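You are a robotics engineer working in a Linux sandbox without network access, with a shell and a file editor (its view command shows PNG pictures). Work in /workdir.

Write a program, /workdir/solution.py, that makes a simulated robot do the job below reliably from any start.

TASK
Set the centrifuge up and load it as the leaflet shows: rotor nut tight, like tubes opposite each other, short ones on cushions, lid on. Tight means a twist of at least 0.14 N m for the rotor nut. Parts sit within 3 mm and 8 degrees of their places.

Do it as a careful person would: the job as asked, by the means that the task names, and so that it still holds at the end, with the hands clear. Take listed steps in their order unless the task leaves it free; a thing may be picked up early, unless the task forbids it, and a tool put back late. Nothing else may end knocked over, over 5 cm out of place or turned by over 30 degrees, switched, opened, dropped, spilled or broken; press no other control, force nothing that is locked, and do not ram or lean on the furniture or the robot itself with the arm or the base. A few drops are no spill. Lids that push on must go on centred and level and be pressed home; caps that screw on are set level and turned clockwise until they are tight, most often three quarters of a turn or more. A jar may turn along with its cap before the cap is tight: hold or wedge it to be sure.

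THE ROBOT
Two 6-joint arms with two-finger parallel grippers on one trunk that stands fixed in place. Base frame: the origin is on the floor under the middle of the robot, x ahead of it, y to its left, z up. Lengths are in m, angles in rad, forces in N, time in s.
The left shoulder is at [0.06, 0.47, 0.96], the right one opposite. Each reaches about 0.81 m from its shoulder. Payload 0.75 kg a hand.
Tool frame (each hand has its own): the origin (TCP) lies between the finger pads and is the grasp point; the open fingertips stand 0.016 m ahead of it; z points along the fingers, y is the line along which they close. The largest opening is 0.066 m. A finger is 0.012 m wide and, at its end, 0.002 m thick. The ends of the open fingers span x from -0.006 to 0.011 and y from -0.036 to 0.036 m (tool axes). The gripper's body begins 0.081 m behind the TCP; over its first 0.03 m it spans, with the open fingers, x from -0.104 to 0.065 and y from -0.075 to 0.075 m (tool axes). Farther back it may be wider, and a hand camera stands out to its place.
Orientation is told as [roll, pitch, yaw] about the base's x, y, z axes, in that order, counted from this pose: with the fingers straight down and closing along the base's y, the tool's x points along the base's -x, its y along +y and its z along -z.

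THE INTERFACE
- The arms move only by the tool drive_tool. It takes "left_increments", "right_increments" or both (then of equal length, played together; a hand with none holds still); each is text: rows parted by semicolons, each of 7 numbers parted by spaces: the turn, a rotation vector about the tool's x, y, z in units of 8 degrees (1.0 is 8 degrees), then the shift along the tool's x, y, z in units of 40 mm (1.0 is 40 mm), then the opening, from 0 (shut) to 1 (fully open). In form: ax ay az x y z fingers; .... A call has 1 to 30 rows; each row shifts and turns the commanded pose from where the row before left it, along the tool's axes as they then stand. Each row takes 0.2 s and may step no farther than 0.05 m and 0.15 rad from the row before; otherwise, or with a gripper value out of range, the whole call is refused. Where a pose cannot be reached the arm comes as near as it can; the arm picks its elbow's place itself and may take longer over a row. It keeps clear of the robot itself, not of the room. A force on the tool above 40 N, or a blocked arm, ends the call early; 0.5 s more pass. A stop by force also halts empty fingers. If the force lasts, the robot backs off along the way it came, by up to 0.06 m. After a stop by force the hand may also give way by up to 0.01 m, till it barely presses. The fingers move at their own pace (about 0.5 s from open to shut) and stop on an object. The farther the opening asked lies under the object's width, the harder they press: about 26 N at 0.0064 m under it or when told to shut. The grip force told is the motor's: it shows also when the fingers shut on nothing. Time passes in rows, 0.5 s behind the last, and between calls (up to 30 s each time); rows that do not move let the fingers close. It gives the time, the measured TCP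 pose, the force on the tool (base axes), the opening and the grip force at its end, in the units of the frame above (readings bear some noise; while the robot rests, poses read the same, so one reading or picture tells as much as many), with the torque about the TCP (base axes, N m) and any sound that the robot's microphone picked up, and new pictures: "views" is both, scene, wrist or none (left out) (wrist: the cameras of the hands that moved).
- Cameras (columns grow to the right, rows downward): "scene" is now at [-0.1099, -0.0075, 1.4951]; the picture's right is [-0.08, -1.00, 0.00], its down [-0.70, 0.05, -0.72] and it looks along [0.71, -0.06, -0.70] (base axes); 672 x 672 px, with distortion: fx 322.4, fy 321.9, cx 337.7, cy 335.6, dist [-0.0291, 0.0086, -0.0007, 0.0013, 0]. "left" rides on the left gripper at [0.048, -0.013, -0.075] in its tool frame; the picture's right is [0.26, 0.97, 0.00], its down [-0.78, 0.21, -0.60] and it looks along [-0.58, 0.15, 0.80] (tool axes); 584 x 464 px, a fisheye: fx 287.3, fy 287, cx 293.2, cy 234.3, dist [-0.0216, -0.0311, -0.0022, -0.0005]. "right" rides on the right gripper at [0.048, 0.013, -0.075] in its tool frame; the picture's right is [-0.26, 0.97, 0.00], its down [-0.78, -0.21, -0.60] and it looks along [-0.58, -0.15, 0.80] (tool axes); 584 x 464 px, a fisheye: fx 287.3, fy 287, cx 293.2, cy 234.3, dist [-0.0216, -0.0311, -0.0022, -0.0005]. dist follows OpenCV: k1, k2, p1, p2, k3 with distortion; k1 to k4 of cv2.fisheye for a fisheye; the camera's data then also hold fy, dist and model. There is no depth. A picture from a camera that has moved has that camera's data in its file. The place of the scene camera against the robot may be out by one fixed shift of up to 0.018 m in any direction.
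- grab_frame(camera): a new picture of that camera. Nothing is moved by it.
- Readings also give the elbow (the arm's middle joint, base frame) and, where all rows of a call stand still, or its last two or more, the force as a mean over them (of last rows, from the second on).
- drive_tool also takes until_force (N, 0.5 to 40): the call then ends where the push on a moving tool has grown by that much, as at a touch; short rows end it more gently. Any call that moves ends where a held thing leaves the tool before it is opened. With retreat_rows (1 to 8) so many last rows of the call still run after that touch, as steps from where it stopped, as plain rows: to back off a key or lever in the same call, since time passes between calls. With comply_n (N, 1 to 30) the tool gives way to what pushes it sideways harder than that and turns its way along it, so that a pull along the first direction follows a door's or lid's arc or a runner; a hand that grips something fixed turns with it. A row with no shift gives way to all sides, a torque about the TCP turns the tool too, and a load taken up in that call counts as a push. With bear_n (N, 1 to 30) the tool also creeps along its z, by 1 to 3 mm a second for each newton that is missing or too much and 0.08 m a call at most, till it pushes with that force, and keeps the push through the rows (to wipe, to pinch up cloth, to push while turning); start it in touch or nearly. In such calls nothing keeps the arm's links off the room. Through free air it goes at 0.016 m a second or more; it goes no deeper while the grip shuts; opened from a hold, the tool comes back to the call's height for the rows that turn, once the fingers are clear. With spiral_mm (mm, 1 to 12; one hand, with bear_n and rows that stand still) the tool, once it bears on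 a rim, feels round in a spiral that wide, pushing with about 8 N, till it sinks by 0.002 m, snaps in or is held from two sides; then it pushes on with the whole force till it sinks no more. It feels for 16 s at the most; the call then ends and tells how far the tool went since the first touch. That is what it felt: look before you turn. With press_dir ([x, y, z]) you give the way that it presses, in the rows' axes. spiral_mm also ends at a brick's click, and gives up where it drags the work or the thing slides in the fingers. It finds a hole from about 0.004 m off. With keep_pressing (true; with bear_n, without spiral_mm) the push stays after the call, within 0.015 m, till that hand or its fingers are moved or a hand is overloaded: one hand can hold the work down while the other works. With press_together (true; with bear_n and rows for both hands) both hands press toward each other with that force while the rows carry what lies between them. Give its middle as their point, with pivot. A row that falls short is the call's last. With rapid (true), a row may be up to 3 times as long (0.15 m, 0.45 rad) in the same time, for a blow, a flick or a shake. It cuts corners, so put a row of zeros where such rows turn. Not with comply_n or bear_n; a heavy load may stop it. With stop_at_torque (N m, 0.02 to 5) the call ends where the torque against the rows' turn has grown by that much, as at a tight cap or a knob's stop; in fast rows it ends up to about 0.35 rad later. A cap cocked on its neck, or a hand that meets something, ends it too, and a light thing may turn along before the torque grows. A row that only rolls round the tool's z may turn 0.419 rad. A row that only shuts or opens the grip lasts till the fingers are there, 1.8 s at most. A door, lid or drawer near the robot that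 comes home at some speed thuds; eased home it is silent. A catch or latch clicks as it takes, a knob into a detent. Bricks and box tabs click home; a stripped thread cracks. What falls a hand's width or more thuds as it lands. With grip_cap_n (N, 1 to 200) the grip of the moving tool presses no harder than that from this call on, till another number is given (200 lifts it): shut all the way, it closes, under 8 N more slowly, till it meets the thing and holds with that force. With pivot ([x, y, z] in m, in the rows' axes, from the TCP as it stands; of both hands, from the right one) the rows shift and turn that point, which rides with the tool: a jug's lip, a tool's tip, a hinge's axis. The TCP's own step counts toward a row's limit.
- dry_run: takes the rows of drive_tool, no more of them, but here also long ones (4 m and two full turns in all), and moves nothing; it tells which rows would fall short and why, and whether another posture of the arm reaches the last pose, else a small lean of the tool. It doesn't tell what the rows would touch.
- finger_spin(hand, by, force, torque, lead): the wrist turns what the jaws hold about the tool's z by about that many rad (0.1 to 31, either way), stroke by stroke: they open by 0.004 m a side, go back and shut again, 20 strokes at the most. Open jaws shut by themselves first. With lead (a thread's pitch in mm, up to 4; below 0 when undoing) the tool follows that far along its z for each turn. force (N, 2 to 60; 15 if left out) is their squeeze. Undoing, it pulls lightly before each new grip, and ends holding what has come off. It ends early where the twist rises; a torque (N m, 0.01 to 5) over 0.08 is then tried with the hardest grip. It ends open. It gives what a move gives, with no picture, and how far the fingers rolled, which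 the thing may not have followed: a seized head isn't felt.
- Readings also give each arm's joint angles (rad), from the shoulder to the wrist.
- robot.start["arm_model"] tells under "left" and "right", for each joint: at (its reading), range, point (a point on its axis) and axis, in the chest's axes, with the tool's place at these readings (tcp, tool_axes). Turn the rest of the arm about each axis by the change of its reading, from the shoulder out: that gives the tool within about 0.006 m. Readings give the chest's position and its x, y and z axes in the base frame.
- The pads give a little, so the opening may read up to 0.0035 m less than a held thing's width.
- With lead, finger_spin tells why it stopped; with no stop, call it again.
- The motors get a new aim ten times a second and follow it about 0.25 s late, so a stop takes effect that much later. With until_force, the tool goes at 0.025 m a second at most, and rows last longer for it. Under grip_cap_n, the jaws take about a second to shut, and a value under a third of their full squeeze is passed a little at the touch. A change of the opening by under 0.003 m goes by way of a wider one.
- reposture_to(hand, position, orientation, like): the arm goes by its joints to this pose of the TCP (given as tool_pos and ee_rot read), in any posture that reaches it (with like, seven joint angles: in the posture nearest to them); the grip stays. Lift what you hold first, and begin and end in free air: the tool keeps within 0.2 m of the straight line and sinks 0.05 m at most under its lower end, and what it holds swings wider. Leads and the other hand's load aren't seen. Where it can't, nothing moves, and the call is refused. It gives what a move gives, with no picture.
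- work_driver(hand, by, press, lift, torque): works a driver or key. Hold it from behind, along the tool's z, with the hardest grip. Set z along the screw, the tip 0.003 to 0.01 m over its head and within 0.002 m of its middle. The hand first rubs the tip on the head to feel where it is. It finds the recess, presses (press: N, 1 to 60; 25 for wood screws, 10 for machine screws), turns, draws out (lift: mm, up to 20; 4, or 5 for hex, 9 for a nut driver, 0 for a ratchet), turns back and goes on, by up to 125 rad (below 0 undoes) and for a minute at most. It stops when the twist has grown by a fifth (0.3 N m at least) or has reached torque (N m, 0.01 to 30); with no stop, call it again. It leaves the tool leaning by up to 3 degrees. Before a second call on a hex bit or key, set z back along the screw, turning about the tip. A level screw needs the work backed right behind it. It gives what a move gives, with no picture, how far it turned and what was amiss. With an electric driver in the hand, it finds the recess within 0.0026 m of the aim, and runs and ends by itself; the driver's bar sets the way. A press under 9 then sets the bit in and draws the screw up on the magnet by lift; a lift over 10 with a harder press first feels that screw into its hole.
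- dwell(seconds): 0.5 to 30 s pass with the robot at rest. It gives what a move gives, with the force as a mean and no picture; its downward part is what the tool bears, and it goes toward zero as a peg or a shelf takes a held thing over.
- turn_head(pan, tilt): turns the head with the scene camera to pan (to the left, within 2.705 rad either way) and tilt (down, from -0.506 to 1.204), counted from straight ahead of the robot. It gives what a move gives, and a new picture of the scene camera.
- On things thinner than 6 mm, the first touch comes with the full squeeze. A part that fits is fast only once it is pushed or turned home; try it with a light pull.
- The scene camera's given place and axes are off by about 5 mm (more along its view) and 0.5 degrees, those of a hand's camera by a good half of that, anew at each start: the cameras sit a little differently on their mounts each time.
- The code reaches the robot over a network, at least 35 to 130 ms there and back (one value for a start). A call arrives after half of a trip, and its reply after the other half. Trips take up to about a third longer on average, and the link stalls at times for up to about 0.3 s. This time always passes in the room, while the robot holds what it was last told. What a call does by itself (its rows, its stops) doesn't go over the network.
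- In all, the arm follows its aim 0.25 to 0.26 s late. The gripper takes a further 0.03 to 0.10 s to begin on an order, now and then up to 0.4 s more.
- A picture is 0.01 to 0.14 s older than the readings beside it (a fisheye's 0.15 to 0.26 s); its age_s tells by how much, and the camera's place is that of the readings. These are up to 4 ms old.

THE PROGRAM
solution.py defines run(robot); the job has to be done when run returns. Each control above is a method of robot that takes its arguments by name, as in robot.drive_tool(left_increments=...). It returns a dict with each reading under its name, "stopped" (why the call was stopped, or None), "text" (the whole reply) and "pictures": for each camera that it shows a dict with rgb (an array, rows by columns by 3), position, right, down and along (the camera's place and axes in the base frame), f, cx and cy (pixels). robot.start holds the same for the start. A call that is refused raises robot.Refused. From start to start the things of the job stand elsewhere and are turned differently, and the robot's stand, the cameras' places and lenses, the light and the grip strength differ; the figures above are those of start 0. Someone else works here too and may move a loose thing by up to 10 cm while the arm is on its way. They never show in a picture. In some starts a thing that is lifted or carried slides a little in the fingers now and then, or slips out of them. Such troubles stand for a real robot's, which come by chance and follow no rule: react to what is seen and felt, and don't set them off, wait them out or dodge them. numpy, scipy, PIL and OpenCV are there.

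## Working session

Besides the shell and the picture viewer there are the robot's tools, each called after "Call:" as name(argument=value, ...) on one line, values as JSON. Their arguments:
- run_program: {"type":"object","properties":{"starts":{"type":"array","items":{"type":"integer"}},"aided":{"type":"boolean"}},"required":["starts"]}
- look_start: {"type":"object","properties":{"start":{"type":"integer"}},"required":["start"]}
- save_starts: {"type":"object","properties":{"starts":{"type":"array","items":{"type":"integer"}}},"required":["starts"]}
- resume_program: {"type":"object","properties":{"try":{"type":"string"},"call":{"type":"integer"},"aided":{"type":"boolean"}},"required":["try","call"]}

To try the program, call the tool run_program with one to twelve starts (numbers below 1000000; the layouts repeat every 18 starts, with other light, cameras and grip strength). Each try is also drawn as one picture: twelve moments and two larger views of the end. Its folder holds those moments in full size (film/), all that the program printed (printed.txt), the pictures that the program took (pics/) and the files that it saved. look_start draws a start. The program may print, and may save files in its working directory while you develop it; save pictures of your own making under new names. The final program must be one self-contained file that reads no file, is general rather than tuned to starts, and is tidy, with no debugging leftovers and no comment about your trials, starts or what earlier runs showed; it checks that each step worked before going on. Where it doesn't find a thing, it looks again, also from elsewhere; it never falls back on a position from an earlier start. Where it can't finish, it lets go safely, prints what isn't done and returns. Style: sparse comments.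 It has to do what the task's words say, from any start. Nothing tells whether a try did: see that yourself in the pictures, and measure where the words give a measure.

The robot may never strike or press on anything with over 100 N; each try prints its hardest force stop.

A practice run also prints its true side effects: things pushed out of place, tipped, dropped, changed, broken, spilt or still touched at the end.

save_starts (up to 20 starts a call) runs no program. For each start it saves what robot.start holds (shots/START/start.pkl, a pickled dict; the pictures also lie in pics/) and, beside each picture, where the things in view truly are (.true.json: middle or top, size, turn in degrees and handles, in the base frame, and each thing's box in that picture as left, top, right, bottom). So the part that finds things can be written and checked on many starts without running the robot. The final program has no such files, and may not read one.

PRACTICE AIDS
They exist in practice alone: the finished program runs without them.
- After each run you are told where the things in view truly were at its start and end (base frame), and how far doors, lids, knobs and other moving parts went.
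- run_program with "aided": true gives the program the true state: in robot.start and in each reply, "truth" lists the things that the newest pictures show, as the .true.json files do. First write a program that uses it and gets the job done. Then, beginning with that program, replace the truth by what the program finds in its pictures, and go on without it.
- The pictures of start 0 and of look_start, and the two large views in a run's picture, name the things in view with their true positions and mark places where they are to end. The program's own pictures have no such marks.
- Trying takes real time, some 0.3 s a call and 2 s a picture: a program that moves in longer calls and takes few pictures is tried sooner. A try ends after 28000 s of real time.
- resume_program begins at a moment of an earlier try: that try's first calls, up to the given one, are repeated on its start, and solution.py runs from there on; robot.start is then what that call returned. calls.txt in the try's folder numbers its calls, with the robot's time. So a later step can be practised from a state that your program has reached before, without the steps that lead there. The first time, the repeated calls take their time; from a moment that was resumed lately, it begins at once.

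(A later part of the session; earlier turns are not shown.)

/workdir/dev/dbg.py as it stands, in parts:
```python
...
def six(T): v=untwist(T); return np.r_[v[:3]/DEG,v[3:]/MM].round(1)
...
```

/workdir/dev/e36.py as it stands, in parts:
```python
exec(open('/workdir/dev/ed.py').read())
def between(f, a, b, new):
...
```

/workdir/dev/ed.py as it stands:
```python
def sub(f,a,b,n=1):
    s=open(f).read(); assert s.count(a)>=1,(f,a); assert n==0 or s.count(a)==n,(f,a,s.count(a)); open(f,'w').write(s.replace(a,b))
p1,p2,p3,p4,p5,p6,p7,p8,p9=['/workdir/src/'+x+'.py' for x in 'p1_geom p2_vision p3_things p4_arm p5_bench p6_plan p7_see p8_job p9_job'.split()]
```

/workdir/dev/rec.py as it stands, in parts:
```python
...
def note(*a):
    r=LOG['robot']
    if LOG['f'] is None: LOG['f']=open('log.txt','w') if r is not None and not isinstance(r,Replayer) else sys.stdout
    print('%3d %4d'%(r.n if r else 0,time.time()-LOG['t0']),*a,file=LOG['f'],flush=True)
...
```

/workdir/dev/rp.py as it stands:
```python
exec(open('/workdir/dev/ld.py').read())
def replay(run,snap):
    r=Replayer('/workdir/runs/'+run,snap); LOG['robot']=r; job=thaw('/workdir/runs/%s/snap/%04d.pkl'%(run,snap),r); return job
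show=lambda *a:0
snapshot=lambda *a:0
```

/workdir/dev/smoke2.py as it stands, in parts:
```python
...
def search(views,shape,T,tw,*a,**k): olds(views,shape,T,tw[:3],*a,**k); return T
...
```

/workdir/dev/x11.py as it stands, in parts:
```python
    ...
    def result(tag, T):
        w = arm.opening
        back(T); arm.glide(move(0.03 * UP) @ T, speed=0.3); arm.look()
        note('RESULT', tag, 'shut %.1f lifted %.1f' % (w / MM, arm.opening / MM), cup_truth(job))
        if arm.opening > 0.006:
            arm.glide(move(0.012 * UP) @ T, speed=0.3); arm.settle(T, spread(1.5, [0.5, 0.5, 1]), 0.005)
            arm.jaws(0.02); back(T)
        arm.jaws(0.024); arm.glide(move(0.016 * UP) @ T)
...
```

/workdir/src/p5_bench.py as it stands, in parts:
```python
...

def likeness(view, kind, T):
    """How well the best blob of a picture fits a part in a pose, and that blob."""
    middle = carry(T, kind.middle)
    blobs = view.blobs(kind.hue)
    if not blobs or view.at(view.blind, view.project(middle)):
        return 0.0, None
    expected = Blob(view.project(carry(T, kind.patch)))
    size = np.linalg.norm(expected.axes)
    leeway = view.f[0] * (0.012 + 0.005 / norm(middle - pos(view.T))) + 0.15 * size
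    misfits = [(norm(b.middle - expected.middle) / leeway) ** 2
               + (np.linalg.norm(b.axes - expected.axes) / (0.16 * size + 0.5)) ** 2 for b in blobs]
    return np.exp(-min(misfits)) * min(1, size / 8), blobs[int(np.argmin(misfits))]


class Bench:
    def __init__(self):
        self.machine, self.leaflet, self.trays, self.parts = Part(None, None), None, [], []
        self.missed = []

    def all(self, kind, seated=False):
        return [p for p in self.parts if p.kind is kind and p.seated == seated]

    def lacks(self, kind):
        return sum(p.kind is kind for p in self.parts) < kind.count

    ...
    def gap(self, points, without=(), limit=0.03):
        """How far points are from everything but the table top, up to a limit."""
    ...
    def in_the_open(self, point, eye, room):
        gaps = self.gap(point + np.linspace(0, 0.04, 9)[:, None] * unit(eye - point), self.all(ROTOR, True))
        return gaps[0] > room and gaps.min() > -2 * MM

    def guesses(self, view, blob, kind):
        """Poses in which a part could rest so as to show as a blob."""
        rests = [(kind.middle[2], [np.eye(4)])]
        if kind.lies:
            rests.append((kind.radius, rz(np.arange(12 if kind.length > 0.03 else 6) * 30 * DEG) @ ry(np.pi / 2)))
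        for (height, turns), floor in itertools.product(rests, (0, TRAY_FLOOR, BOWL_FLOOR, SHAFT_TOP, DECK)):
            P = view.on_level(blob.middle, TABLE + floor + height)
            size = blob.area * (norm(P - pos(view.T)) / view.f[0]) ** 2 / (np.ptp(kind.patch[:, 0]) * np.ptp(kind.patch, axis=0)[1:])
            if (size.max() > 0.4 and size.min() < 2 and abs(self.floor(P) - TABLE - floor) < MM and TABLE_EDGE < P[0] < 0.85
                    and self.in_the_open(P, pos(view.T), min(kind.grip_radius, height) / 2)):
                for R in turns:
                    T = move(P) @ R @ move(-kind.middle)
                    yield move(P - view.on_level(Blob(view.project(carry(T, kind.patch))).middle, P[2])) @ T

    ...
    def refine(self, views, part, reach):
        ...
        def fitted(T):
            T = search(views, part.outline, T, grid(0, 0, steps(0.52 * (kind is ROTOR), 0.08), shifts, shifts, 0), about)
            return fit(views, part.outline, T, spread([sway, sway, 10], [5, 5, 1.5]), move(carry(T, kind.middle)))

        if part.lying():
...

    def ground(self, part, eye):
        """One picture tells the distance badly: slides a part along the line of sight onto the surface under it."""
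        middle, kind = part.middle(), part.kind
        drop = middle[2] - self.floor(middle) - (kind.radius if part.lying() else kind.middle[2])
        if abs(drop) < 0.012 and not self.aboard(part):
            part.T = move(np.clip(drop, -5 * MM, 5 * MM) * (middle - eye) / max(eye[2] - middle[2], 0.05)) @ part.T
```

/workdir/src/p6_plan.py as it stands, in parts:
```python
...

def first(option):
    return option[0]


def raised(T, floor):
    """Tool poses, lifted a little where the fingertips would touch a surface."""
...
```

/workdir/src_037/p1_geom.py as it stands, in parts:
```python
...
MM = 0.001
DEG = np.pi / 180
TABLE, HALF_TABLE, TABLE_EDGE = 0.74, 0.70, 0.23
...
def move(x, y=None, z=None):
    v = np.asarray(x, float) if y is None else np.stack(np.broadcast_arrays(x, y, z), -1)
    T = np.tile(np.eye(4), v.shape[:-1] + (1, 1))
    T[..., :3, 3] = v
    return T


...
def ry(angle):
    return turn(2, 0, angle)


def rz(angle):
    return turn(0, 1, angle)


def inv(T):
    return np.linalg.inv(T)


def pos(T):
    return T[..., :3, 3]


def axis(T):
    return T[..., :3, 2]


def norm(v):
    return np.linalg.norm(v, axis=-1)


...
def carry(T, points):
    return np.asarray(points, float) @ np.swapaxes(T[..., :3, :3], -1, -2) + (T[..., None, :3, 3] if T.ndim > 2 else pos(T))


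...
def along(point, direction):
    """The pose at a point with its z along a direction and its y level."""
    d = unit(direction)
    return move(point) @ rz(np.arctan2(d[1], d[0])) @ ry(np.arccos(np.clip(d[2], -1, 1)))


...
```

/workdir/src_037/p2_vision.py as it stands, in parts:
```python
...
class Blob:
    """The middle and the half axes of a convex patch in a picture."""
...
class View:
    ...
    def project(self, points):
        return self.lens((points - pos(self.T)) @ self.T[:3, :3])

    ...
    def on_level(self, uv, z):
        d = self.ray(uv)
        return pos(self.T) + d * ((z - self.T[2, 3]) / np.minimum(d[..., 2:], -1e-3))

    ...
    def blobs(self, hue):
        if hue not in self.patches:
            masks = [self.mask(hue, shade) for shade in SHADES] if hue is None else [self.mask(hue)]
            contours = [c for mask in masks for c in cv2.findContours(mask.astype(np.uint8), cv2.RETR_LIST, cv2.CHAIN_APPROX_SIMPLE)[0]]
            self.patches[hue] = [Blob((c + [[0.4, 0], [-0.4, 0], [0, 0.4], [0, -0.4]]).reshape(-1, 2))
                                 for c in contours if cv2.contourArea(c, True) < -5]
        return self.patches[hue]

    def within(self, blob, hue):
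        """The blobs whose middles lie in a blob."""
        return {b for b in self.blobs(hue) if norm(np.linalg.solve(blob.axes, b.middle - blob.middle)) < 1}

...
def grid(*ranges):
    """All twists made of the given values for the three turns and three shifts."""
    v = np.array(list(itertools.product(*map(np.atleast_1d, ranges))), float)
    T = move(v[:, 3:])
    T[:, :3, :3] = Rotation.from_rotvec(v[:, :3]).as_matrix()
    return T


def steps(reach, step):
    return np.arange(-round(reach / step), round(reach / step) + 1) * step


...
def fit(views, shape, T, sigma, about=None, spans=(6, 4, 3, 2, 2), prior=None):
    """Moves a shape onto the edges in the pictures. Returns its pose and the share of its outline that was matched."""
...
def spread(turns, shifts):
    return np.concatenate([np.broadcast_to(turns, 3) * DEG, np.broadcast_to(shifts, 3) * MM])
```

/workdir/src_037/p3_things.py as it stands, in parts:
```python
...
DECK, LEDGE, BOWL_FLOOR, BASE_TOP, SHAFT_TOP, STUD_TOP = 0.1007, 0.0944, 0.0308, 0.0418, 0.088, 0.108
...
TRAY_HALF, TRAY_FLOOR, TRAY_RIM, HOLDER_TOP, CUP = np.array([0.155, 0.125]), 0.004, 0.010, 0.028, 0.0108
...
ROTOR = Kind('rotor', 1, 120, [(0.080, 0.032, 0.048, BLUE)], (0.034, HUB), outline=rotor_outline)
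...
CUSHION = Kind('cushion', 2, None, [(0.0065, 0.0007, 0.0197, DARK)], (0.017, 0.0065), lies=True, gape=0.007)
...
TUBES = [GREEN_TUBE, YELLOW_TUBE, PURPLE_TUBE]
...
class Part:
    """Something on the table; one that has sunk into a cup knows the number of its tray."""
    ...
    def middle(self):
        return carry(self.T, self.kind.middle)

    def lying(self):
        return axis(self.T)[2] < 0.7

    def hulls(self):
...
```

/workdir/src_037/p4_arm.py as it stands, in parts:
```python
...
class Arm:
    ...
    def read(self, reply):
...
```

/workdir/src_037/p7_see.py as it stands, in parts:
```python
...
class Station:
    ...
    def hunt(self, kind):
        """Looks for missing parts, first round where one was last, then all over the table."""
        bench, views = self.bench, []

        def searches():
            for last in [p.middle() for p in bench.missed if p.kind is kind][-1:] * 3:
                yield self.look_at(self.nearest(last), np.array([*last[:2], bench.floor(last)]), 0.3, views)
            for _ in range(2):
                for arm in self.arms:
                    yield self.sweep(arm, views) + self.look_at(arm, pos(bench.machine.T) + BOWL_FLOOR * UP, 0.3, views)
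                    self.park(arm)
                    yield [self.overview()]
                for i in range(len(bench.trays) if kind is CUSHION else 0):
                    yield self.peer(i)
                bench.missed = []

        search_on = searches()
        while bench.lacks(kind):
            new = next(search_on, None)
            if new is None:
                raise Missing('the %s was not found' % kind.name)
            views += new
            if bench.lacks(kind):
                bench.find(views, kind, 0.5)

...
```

View /workdir/v/a.png

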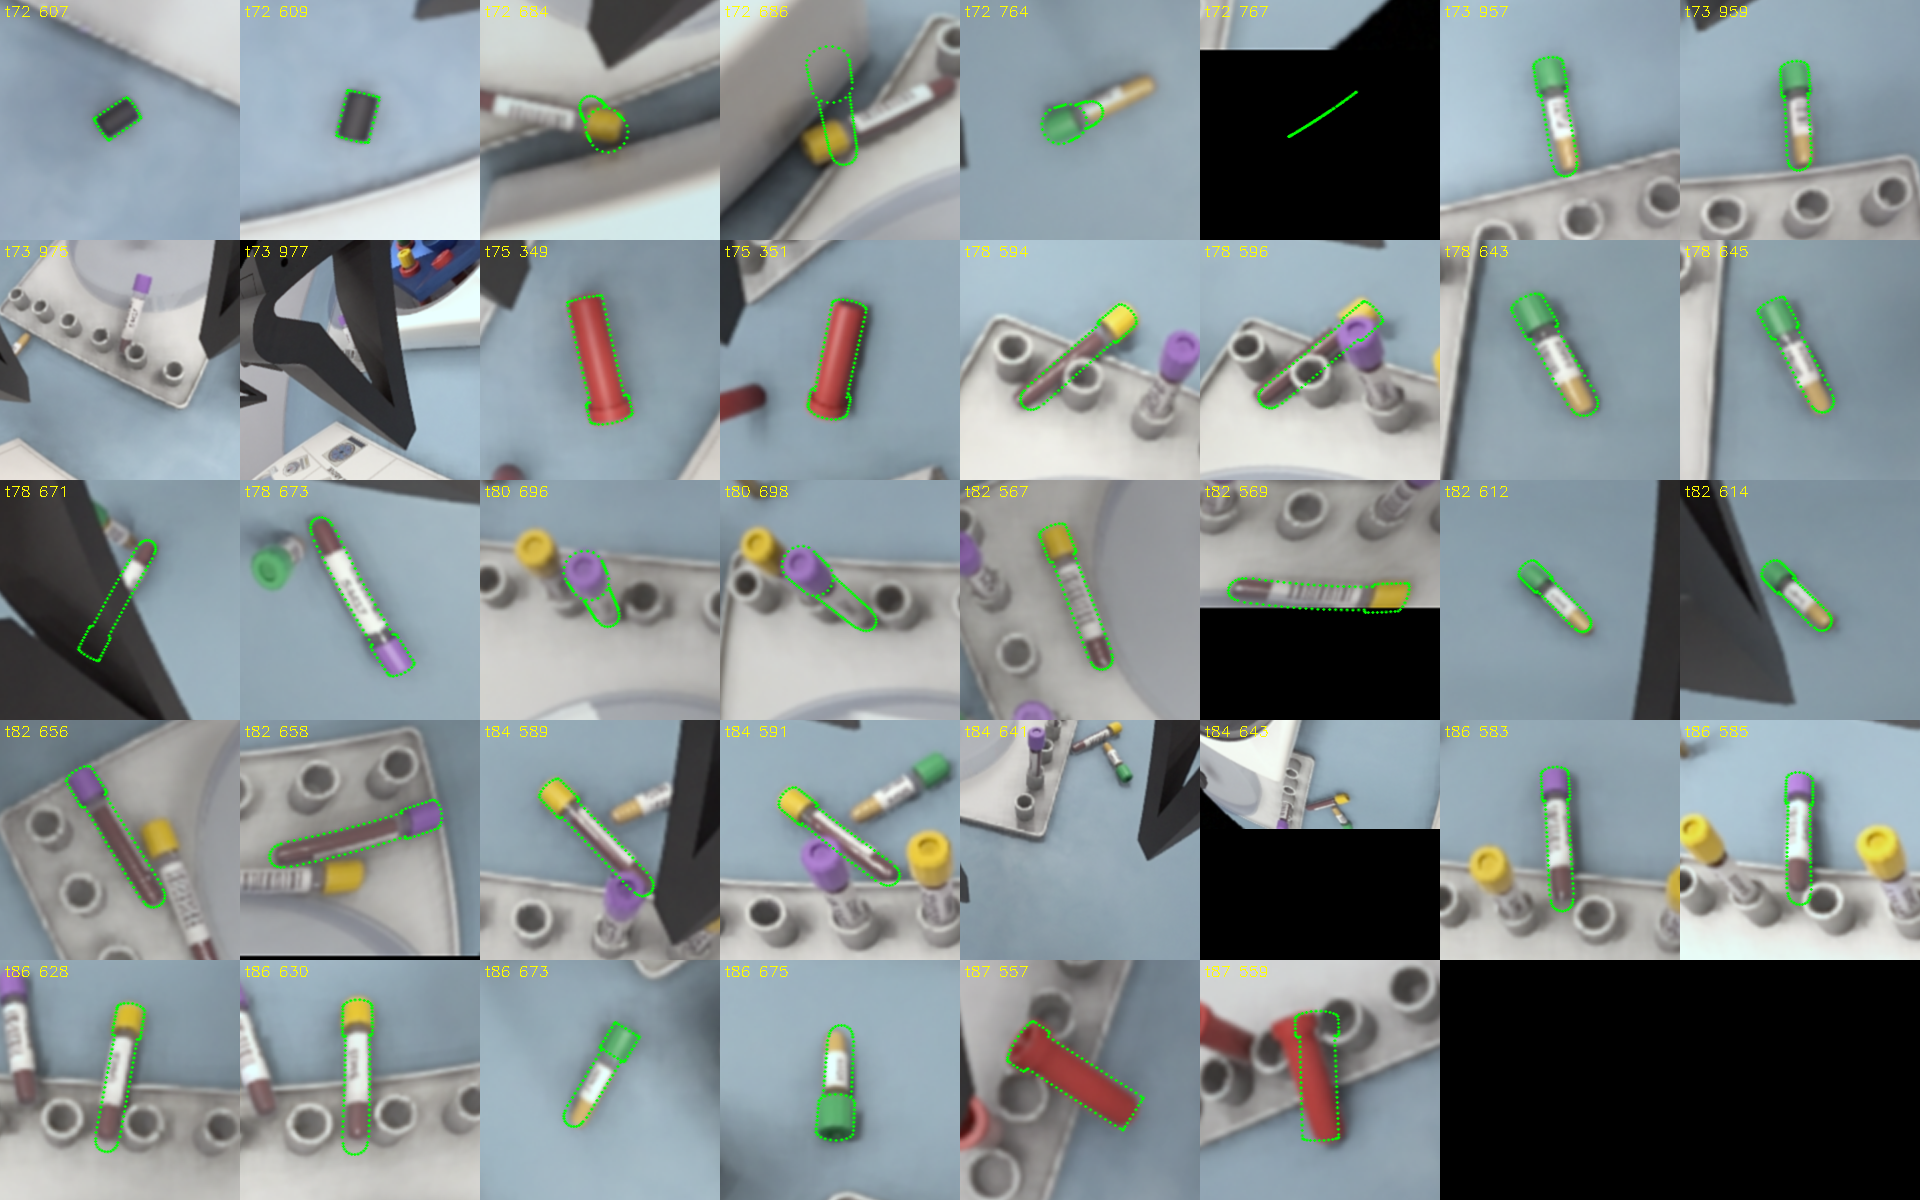

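```bash
cd /workdir; cat > /tmp/e.py <<'E'
exec(open('/workdir/dev/ed.py').read())
sub(p3,'''        return axis(self.T)[2] < 0.7
''','''        return axis(self.T)[2] < 0.9

    def leaning(self):
        return self.lying() and abs(axis(self.T)[2]) > 0.1
''')
s=open(p5).read()
a=s.index('    def guesses(self'); b=s.index('    def ground(self')
s=s[:a]+'''    def guesses(self, view, blob, kind, slopes):
        """Poses in which a part could stand, lie or lean so as to show as a blob, each with its likeness."""
        headings = rz(np.arange(12 if kind.length > 0.03 else 6) * 30 * DEG)
        rests = [(kind.middle[2], [np.eye(4)])] + [(kind.radius + kind.middle[2] * np.sin(s), headings @ ry(np.pi / 2 - s)) for s in slopes]
        for (height, turns), floor in itertools.product(rests, (0, TRAY_FLOOR, BOWL_FLOOR, SHAFT_TOP, DECK)):
            P = view.on_level(blob.middle, TABLE + floor + height)
            size = blob.area * (norm(P - pos(view.T)) / view.f[0]) ** 2 / (np.ptp(kind.patch[:, 0]) * np.ptp(kind.patch, axis=0)[1:])
            if (size.max() > 0.4 and size.min() < 2 and abs(self.floor(P) - TABLE - floor) < MM and TABLE_EDGE < P[0] < 0.85
                    and (floor != SHAFT_TOP or height < 0.03) and self.in_the_open(P, pos(view.T), min(kind.grip_radius, height) / 2)):
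                poses = [move(P - view.on_level(Blob(view.project(carry(T, kind.patch))).middle, P[2])) @ T
                         for T in move(P) @ turns @ move(-kind.middle)]
                yield max(((likeness(view, kind, T)[0], T) for T in poses), key=first)

    def find(self, views, kind, least):
        """Adds the parts of a kind that the pictures show and that are not yet known."""
        known = [(view, *likeness(view, p.kind, p.T)) for view in views for p in self.parts if p.kind.hue == kind.hue]
        used, options = {b for view, score, blob in known if score > 0.1 for b in view.within(blob, kind.hue)}, []
        lost = any(p.kind is kind for p in self.missed)
        slopes = (0, 0.3, 0.6, 0.9)[:kind.lies * (4 if lost and kind is not CUSHION and len(views) > 1 else 1)]
        for view in views:
            for blob in (b for b in view.blobs(kind.hue) if b not in used):
                options += [(Part(kind, T), [likeness(v, kind, T) for v in views])
                            for score, T in self.guesses(view, blob, kind, slopes) if score > 0.25]
        while options:
            scores = [sum(s for s, blob in marks if blob not in used) * (0.55 if part.leaning() else 0.45 + 0.3 * lost if part.lying() else 1)
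                      for part, marks in options]
            part, marks = options.pop(int(np.argmax(scores)))
            if max(scores) < least * (1 if self.lacks(kind) else 1 + 0.1 * len(views)):
                break
            seen = [(v, blob) for v, (s, blob) in zip(views, marks) if s > 0.1 and blob not in used]
            matched = self.refine(sorted((v for v, _ in seen), key=lambda v: norm(pos(v.T) - pos(part.T)))[:3], part, 6 * MM)
            part.score = max(scores), matched  #D
            # In one picture, the cap of a fallen tube looks much like that of a standing one.
            if lost and kind in TUBES and len(seen) < 2 and matched < (0.55 if part.lying() else 0.75):
                continue
            used |= {b for view, blob in seen for b in view.within(blob, kind.hue)}
            misled = sum(p.kind is kind and norm(p.middle() - part.middle()) < 0.012 for p in self.missed)
            if matched > (0.55 if kind is CUSHION and part.lying() else 0.3) and misled < 3 and self.gap(part.middle(), self.all(ROTOR, True)) > 2 * MM:
                self.parts.append(part)
                note('found', kind.name, len(views), six(part.T), np.round(part.score, 2))  #D

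    def refine(self, views, part, reach):
        """Fits a resting part to pictures, a fallen one either way round. Returns the share of its outline that was matched."""
        kind, about, shifts = part.kind, move(part.middle()), steps(reach, max(reach / 6, 1.5 * MM))
        sway = 5 if kind is ROTOR else 0 if kind in TUBES or part.lying() else 1.5
        sloping = part.leaning() and len(views) > 1 and reach

        def fitted(T):
            T = search(views, part.outline, T, grid(0, 0, steps(0.52 * (kind is ROTOR), 0.08), shifts, shifts, 0), about)
            for _ in range(2 if sloping else 0):
                twists = grid(steps(0.1, 0.05), steps(0.3, 0.06), 0, shifts[::2], shifts[::4] / 2, shifts[::2])
                T = search(views, kind.outline, T, twists, along(carry(T, kind.middle), axis(T)))
            return fit(views, part.outline, T, spread(5, 5) if sloping else spread([sway, sway, 10], [5, 5, 1.5]), move(carry(T, kind.middle)))

        if part.lying():
            ends = about @ rz(np.arange(1 if kind is CUSHION else 2) * np.pi) @ inv(about) @ part.T
            starts = [search(views, kind.outline, T, grid(0, 0, steps(1.5, 0.1), shifts[::2], shifts[::2], 0), about) for T in ends]
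        else:
            starts = [about @ move(-kind.middle) if kind is not ROTOR and axis(part.T)[2] > np.cos(8 * DEG) else part.T]
        part.T, matched = max(map(fitted, starts), key=lambda result: result[1])
        if len(views) == 1 and kind.radius < 0.05 and not part.leaning():
            self.ground(part, pos(views[0].T))
        return matched

'''+s[b:]
open(p5,'w').write(s)
sub(p6,'''def first(option):
    return option[0]


''','')
sub(p5,'''def likeness(view, kind, T):''','''def first(option):
    return option[0]


def likeness(view, kind, T):''')
sub(p7,'''            if bench.lacks(kind):
                bench.find(views, kind, 0.5)''','''            if bench.lacks(kind) and len(views) > kind.lies:
                bench.find(views, kind, 0.5)''')
E
python3 /tmp/e.py; python3 dev/fallen.py
```

```text
start72 602 cushion [607, 609, 611, 619] k2 n1 mid [429. 406. 746.] yaw 58 pitch 0 [1.44 0.99] 0.2s
start72 679 yellow tube [684, 686, 688, 690] k2 n1 mid [ 538. -194.  761.] yaw 150 pitch 12 [0.86 0.64] 0.5s
start72 759 green tube [764, 767, 769, 771] k2 n1 mid [ 750. -371.  748.] yaw -10 pitch -0 [0.65 0.62] 0.1s
start73 952 green tube [957, 959, 961, 971] k2 n1 mid [ 645. -483.  750.] yaw -6 pitch 0 [1.24 0.75] 0.2s
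start73 966 purple tube [971, 973, 975, 977] k2 n1 mid [ 506. -376.  790.] yaw 171 pitch 39 [1.   0.49] 0.5s
start75 344 sleeve [349, 351, 353, 355] k2 n1 mid [653.  83. 750.] yaw -48 pitch 0 [0.55 0.83] 0.2s
start78 589 yellow tube [594, 596, 598, 607] k2 n1 mid [ 612. -157.  750.] yaw -25 pitch -0 [0.76 0.66] 0.2s
start78 636 green tube [641, 643, 645, 647] k3 n1 mid [ 529. -366.  745.] yaw 26 pitch -0 [1.8  0.63] 0.3s
start78 666 purple tube [671, 673, 675, 677] k2 n1 mid [ 731. -241.  748.] yaw 51 pitch 0 [0.7  0.77] 0.2s
start80 691 purple tube [696, 698, 700, 708] k2 n1 mid [ 551. -253.  817.] yaw -51 pitch 90 [1.88 0.85] 0.1s
start82 562 yellow tube [567, 569, 571, 579] k2 n1 mid [ 519. -381.  751.] yaw -95 pitch 0 [0.95 0.71] 0.1s
start82 607 green tube [612, 614, 616, 625] k2 n1 mid [ 789. -345.  745.] yaw 36 pitch -0 [1.09 0.53] 0.1s
start82 651 purple tube [656, 658, 660, 669] k2 n1 mid [ 537. -424.  753.] yaw -87 pitch 0 [1.28 0.72] 0.2s
start84 584 yellow tube [589, 591, 593, 602] k2 n1 mid [ 633. -249.  747.] yaw 51 pitch -0 [1.35 0.68] 0.2s
start84 631 green tube [636, 638, 641, 643] none 0.0s
start86 578 purple tube [583, 585, 587, 595] k2 n1 mid [ 642. -258.  748.] yaw 12 pitch -0 [1.31 0.68] 0.2s
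start86 623 yellow tube [628, 630, 632, 640] k2 n1 mid [ 626. -325.  748.] yaw -7 pitch -0 [1.31 0.59] 0.2s
start86 668 green tube [673, 675, 677, 679] k2 n1 mid [ 622. -167.  747.] yaw -153 pitch 0 [1.18 0.68] 0.2s
start87 552 sleeve [557, 559, 561, 563] k2 n1 mid [570. 244. 757.] yaw 166 pitch 0 [0.7  0.41] 0.2s
```

View /workdir/v/a.png

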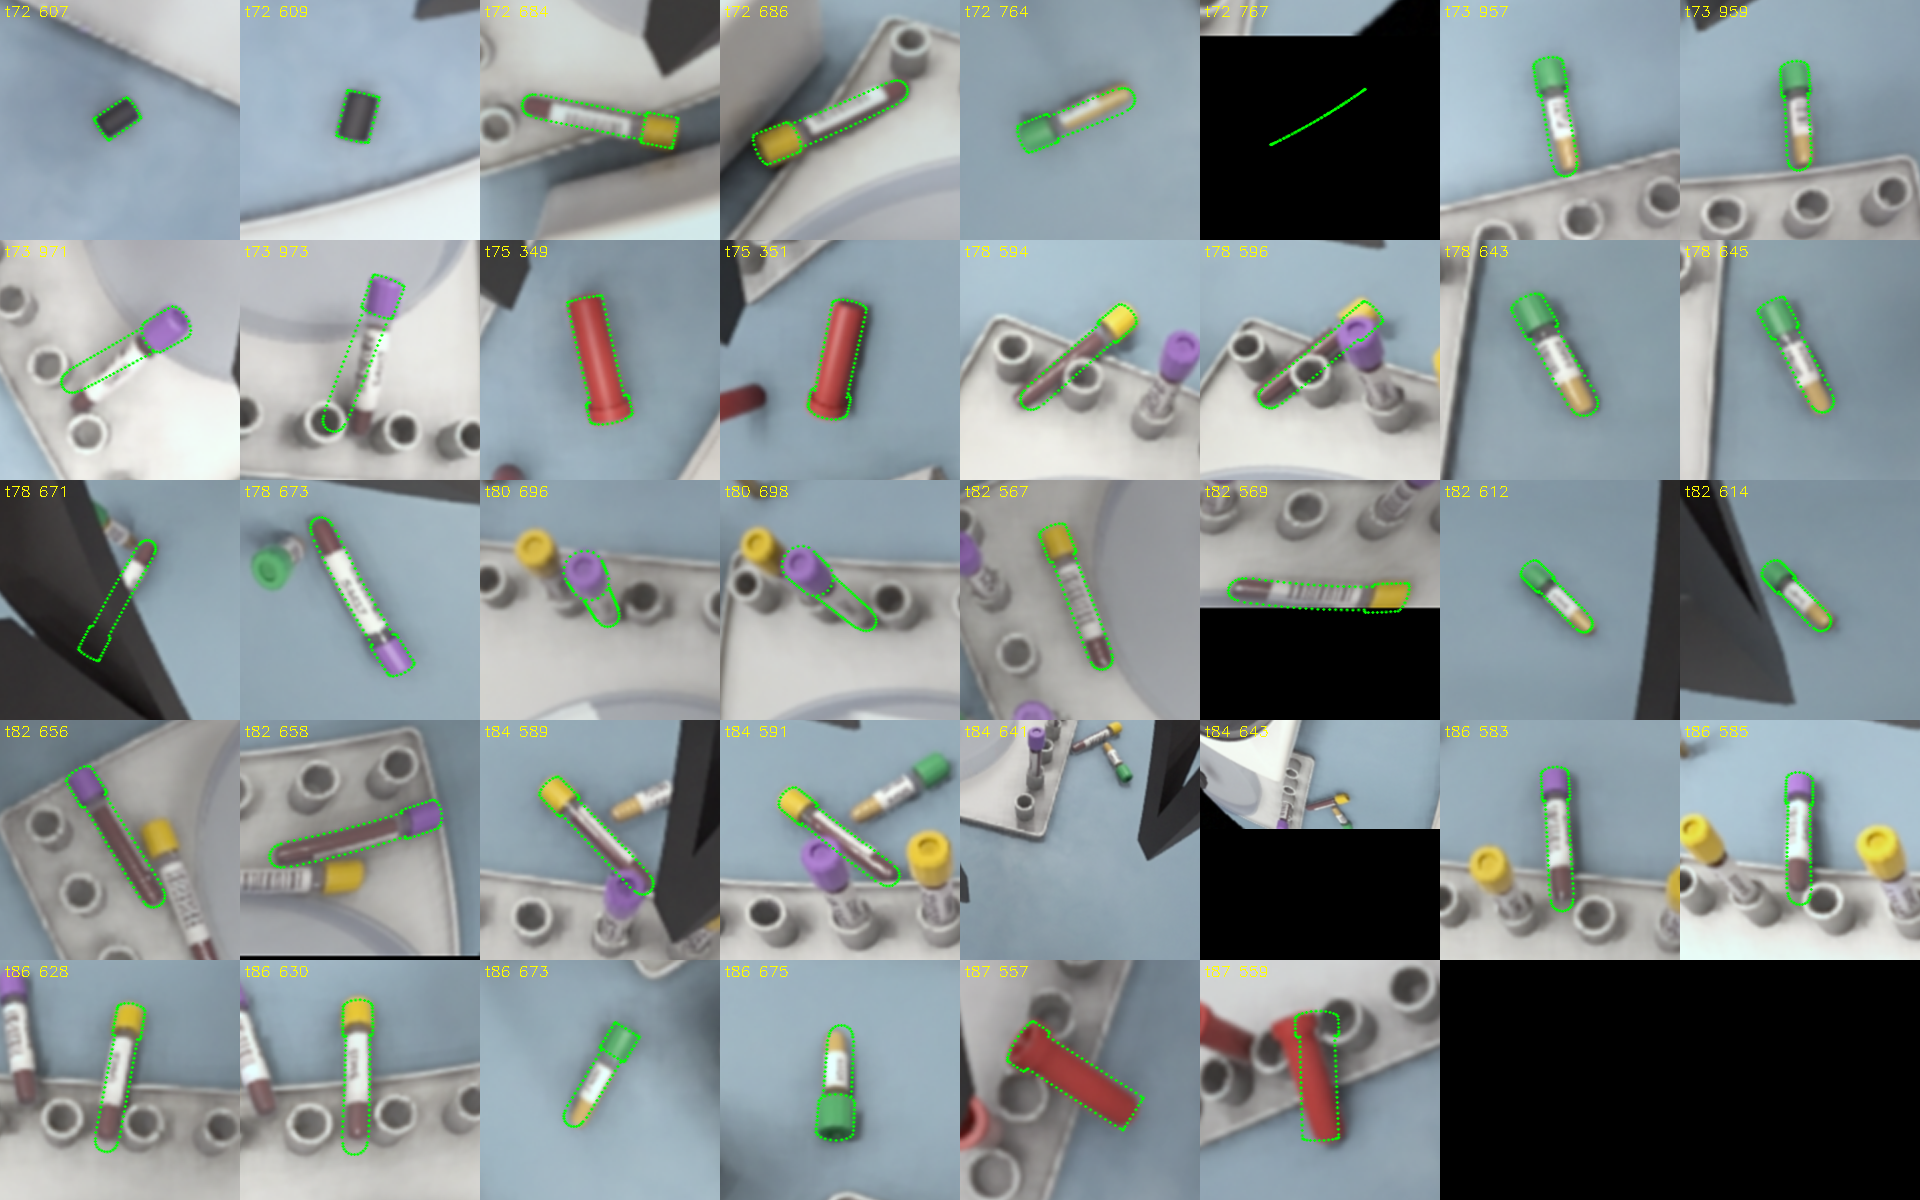

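```bash
cd /workdir; cat > /tmp/e.py <<'E'
exec(open('/workdir/dev/ed.py').read())
sub(p5,'''        sloping = part.leaning() and len(views) > 1 and reach
''','')
sub(p5,'''            for _ in range(2 if sloping else 0):
                twists = grid(steps(0.1, 0.05), steps(0.3, 0.06), 0, shifts[::2], shifts[::4] / 2, shifts[::2])
                T = search(views, kind.outline, T, twists, along(carry(T, kind.middle), axis(T)))
            return fit(views, part.outline, T, spread(5, 5) if sloping else spread([sway, sway, 10], [5, 5, 1.5]), move(carry(T, kind.middle)))
''','''            return fit(views, part.outline, T, spread([sway, sway, 10], [5, 5, 1.5]), move(carry(T, kind.middle)))
''')
sub(p5,'''            matched = self.refine(sorted((v for v, _ in seen), key=lambda v: norm(pos(v.T) - pos(part.T)))[:3], part, 6 * MM)
''','''            nearest = sorted((v for v, _ in seen), key=lambda v: norm(pos(v.T) - pos(part.T)))[:3]
            matched = self.refine(nearest, part, 6 * MM)
            if part.lying() and len(slopes) > 1 and len(seen) > 1:
                T, better = fit_slope(nearest, kind, part.T)
                note('  slope %.2f %.2f' % (matched, better), six(T))  #D
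                part.T, matched = (T, better) if better > matched + 0.12 * (not part.leaning()) else (part.T, matched)
''')
sub(p5,'''class Bench:''','''def fit_slope(views, kind, T):
    """The pose of a fallen part that may have one end up on something, and the share of its outline that was matched."""
    for reach in (1, 1, 0.4):
        shifts = steps(6 * MM, 3 * MM) * reach
        twists = grid(steps(0.24, 0.08) * reach, steps(0.4, 0.08) * reach, 0, shifts, shifts, shifts)
        T = search(views, kind.outline, T, twists, along(carry(T, kind.middle), axis(T)))
    return fit(views, kind.outline, T, spread(5, 5), move(carry(T, kind.middle)), (4, 3, 2, 2))


class Bench:''')
E
python3 /tmp/e.py; V=1 python3 dev/fallen.py | grep -v found
```

```text
start72 602 cushion [607, 609, 611, 619] k2 n1 mid [429. 406. 746.] yaw 58 pitch 0 [1.44 0.99] 0.2s
690    1   slope 0.52 0.55 [ -67.9   13.   140.7  592.6 -216.5  709.9]
start72 679 yellow tube [684, 686, 688, 690] k2 n1 mid [ 539. -193.  757.] yaw 156 pitch 39 [0.86 0.55] 0.7s
start72 759 green tube [764, 767, 769, 771] k2 n1 mid [ 750. -371.  748.] yaw -10 pitch -0 [0.65 0.62] 0.1s
971    2   slope 0.75 0.66 [   8.2  120.3   -6.2  597.5 -474.6  780.9]
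start73 952 green tube [957, 959, 961, 971] k2 n1 mid [ 645. -483.  750.] yaw -6 pitch 0 [1.24 0.75] 0.6s
977    3   slope 0.45 0.79 [ -75.8   -9.8  158.3  565.1 -371.1  745.4]
start73 966 purple tube [971, 973, 975, 977] k2 n1 mid [ 507. -376.  792.] yaw -175 pitch 39 [1.   0.79] 0.8s
355    3   slope 0.83 0.80 [ 36.5  82.2 -38.1 630.2 108.3 748.4]
start75 344 sleeve [349, 351, 353, 355] k2 n1 mid [653.  83. 750.] yaw -48 pitch 0 [0.55 0.83] 0.7s
607    4   slope 0.66 0.62 [  22.2   75.1  -25.3  547.8 -119.6  738.9]
start78 589 yellow tube [594, 596, 598, 607] k2 n1 mid [ 612. -157.  750.] yaw -25 pitch -0 [0.76 0.66] 0.7s
647    5   slope 0.63 0.63 [ -18.9   72.6   23.6  483.1 -390.1  732.5]
start78 636 green tube [641, 643, 645, 647] k3 n1 mid [ 529. -366.  745.] yaw 26 pitch -0 [1.8  0.63] 0.9s
start78 666 purple tube [671, 673, 675, 677] k2 n1 mid [ 731. -241.  748.] yaw 51 pitch 0 [0.7  0.77] 0.2s
start80 691 purple tube [696, 698, 700, 708] k2 n1 mid [ 551. -253.  817.] yaw -51 pitch 90 [1.88 0.85] 0.1s
579    7   slope 0.71 0.70 [  73.    67.1  -72.7  525.4 -307.1  751. ]
start82 562 yellow tube [567, 569, 571, 579] k2 n1 mid [ 519. -381.  751.] yaw -95 pitch 0 [0.95 0.71] 0.5s
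625    7   slope 0.53 0.57 [ -26.5  111.6   14.   750.4 -365.2  758.9]
start82 607 green tube [612, 614, 616, 625] k2 n1 mid [ 789. -345.  745.] yaw 36 pitch -0 [1.09 0.53] 0.5s
669    8   slope 0.72 0.76 [  68.4   72.4  -65.9  532.7 -350.5  754.5]
start82 651 purple tube [656, 658, 660, 669] k2 n1 mid [ 537. -424.  753.] yaw -87 pitch 0 [1.28 0.72] 0.6s
602    9   slope 0.68 0.69 [ -49.5  134.2    5.8  596.3 -267.6  803.1]
start84 584 yellow tube [589, 591, 593, 602] k2 n1 mid [ 633. -249.  747.] yaw 51 pitch -0 [1.35 0.68] 0.7s
start84 631 green tube [636, 638, 641, 643] none 0.0s
595   10   slope 0.68 0.55 [ -17.2  111.9   12.5  589.7 -272.3  761.1]
start86 578 purple tube [583, 585, 587, 595] k2 n1 mid [ 642. -258.  748.] yaw 12 pitch -0 [1.31 0.68] 0.7s
640   11   slope 0.59 0.55 [  11.6  123.2   -8.1  567.4 -312.1  787.9]
start86 623 yellow tube [628, 630, 632, 640] k2 n1 mid [ 626. -325.  748.] yaw -7 pitch -0 [1.31 0.59] 0.7s
679   11   slope 0.68 0.65 [  88.7   22.8 -125.6  666.8 -141.9  728.6]
start86 668 green tube [673, 675, 677, 679] k2 n1 mid [ 622. -167.  747.] yaw -153 pitch 0 [1.18 0.68] 0.6s
563   12   slope 0.41 0.74 [-82.2   9.1 149.6 598.8 236.7 743.7]
start87 552 sleeve [557, 559, 561, 563] k2 n1 mid [571. 242. 762.] yaw 168 pitch 32 [0.7  0.74] 0.7s
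```

View /workdir/v/a.png

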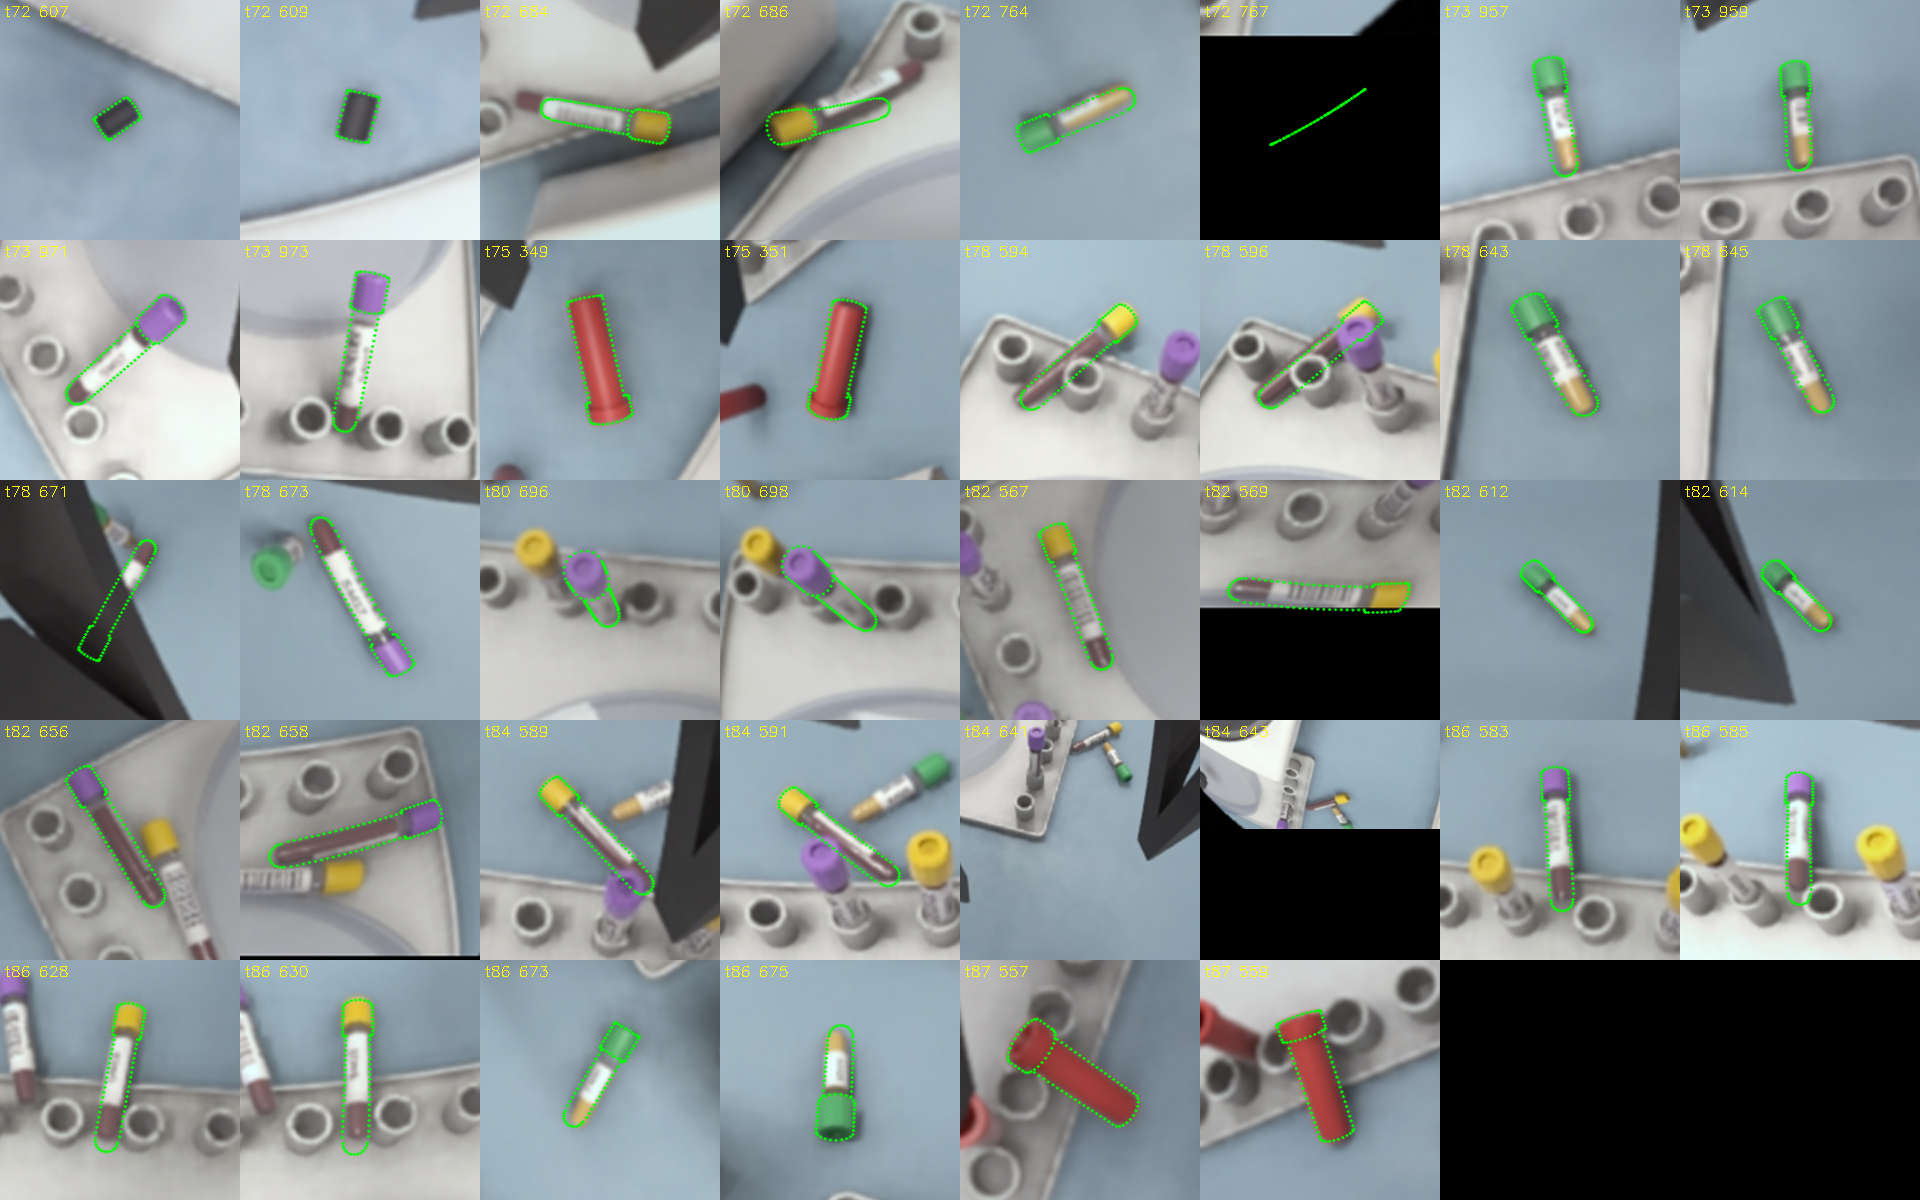

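```bash
cd /workdir; cat > /tmp/e.py <<'E'
exec(open('/workdir/dev/ed.py').read())
sub(p5,'''along(carry(T, kind.middle), axis(T)))
    return fit''','''along(carry(T, kind.middle), axis(T)), spread(15, 6))
    return fit''')
E
python3 /tmp/e.py; V=1 python3 dev/fallen.py | grep -v found
```

```text
start72 602 cushion [607, 609, 611, 619] k2 n1 mid [429. 406. 746.] yaw 58 pitch 0 [1.44 0.99] 0.2s
690    1   slope 0.52 0.62 [ -97.6   25.5  120.9  601.3 -230.4  746.2]
start72 679 yellow tube [684, 686, 688, 690] k2 n1 mid [ 538. -195.  762.] yaw 151 pitch 12 [0.86 0.62] 1.3s
start72 759 green tube [764, 767, 769, 771] k2 n1 mid [ 750. -371.  748.] yaw -10 pitch -0 [0.65 0.62] 0.1s
971    3   slope 0.75 0.72 [   2.5   98.9   -1.   592.  -481.   756.9]
start73 952 green tube [957, 959, 961, 971] k2 n1 mid [ 645. -483.  750.] yaw -6 pitch 0 [1.24 0.75] 1.0s
977    4   slope 0.45 0.43 [ -89.9   18.   141.4  571.1 -396.4  761.5]
start73 966 purple tube [971, 973, 975, 977] k2 n1 mid [ 507. -376.  792.] yaw 171 pitch 34 [1.   0.45] 1.3s
355    5   slope 0.83 0.82 [ 36.5  82.1 -38.  630.2 108.3 748.3]
start75 344 sleeve [349, 351, 353, 355] k2 n1 mid [653.  83. 750.] yaw -48 pitch 0 [0.55 0.83] 1.2s
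607    7   slope 0.66 0.67 [  22.1   76.9  -25.   547.5 -120.   739.8]
start78 589 yellow tube [594, 596, 598, 607] k2 n1 mid [ 612. -157.  750.] yaw -25 pitch -0 [0.76 0.66] 1.2s
647    9   slope 0.63 0.61 [ -18.6   76.4   22.4  482.4 -389.5  734.5]
start78 636 green tube [641, 643, 645, 647] k3 n1 mid [ 529. -366.  745.] yaw 26 pitch -0 [1.8  0.63] 1.6s
start78 666 purple tube [671, 673, 675, 677] k2 n1 mid [ 731. -241.  748.] yaw 51 pitch 0 [0.7  0.77] 0.2s
start80 691 purple tube [696, 698, 700, 708] k2 n1 mid [ 551. -253.  817.] yaw -51 pitch 90 [1.88 0.85] 0.1s
579   10   slope 0.71 0.73 [  73.7   67.7  -72.3  525.4 -307.2  751.5]
start82 562 yellow tube [567, 569, 571, 579] k2 n1 mid [ 519. -381.  751.] yaw -95 pitch 0 [0.95 0.71] 1.0s
625   11   slope 0.53 0.57 [ -28.8   88.6   27.8  750.1 -377.2  738.7]
start82 607 green tube [612, 614, 616, 625] k2 n1 mid [ 789. -345.  745.] yaw 36 pitch -0 [1.09 0.53] 1.0s
669   13   slope 0.72 0.75 [  67.6   71.8  -66.4  532.7 -350.2  753.6]
start82 651 purple tube [656, 658, 660, 669] k2 n1 mid [ 537. -424.  753.] yaw -87 pitch 0 [1.28 0.72] 1.2s
602   14   slope 0.68 0.69 [ -40.1   82.8   40.3  587.4 -307.4  744.9]
start84 584 yellow tube [589, 591, 593, 602] k2 n1 mid [ 633. -249.  747.] yaw 51 pitch -0 [1.35 0.68] 1.2s
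start84 631 green tube [636, 638, 641, 643] none 0.0s
595   15   slope 0.68 0.81 [ -12.2   97.5   10.2  573.3 -274.1  753.1]
start86 578 purple tube [583, 585, 587, 595] k2 n1 mid [ 645. -256.  743.] yaw 14 pitch -8 [1.31 0.81] 1.3s
640   17   slope 0.59 0.65 [   7.5  105.1   -5.8  554.4 -314.6  767.2]
start86 623 yellow tube [628, 630, 632, 640] k2 n1 mid [ 626. -325.  748.] yaw -7 pitch -0 [1.31 0.59] 1.2s
679   18   slope 0.68 0.70 [ 103.6   25.8 -117.5  669.8 -141.7  740.2]
start86 668 green tube [673, 675, 677, 679] k2 n1 mid [ 622. -167.  747.] yaw -153 pitch 0 [1.18 0.68] 1.1s
563   20   slope 0.41 0.72 [-81.1   8.9 149.4 598.6 236.6 743.4]
start87 552 sleeve [557, 559, 561, 563] k2 n1 mid [571. 242. 762.] yaw 168 pitch 33 [0.7  0.72] 1.3s
```

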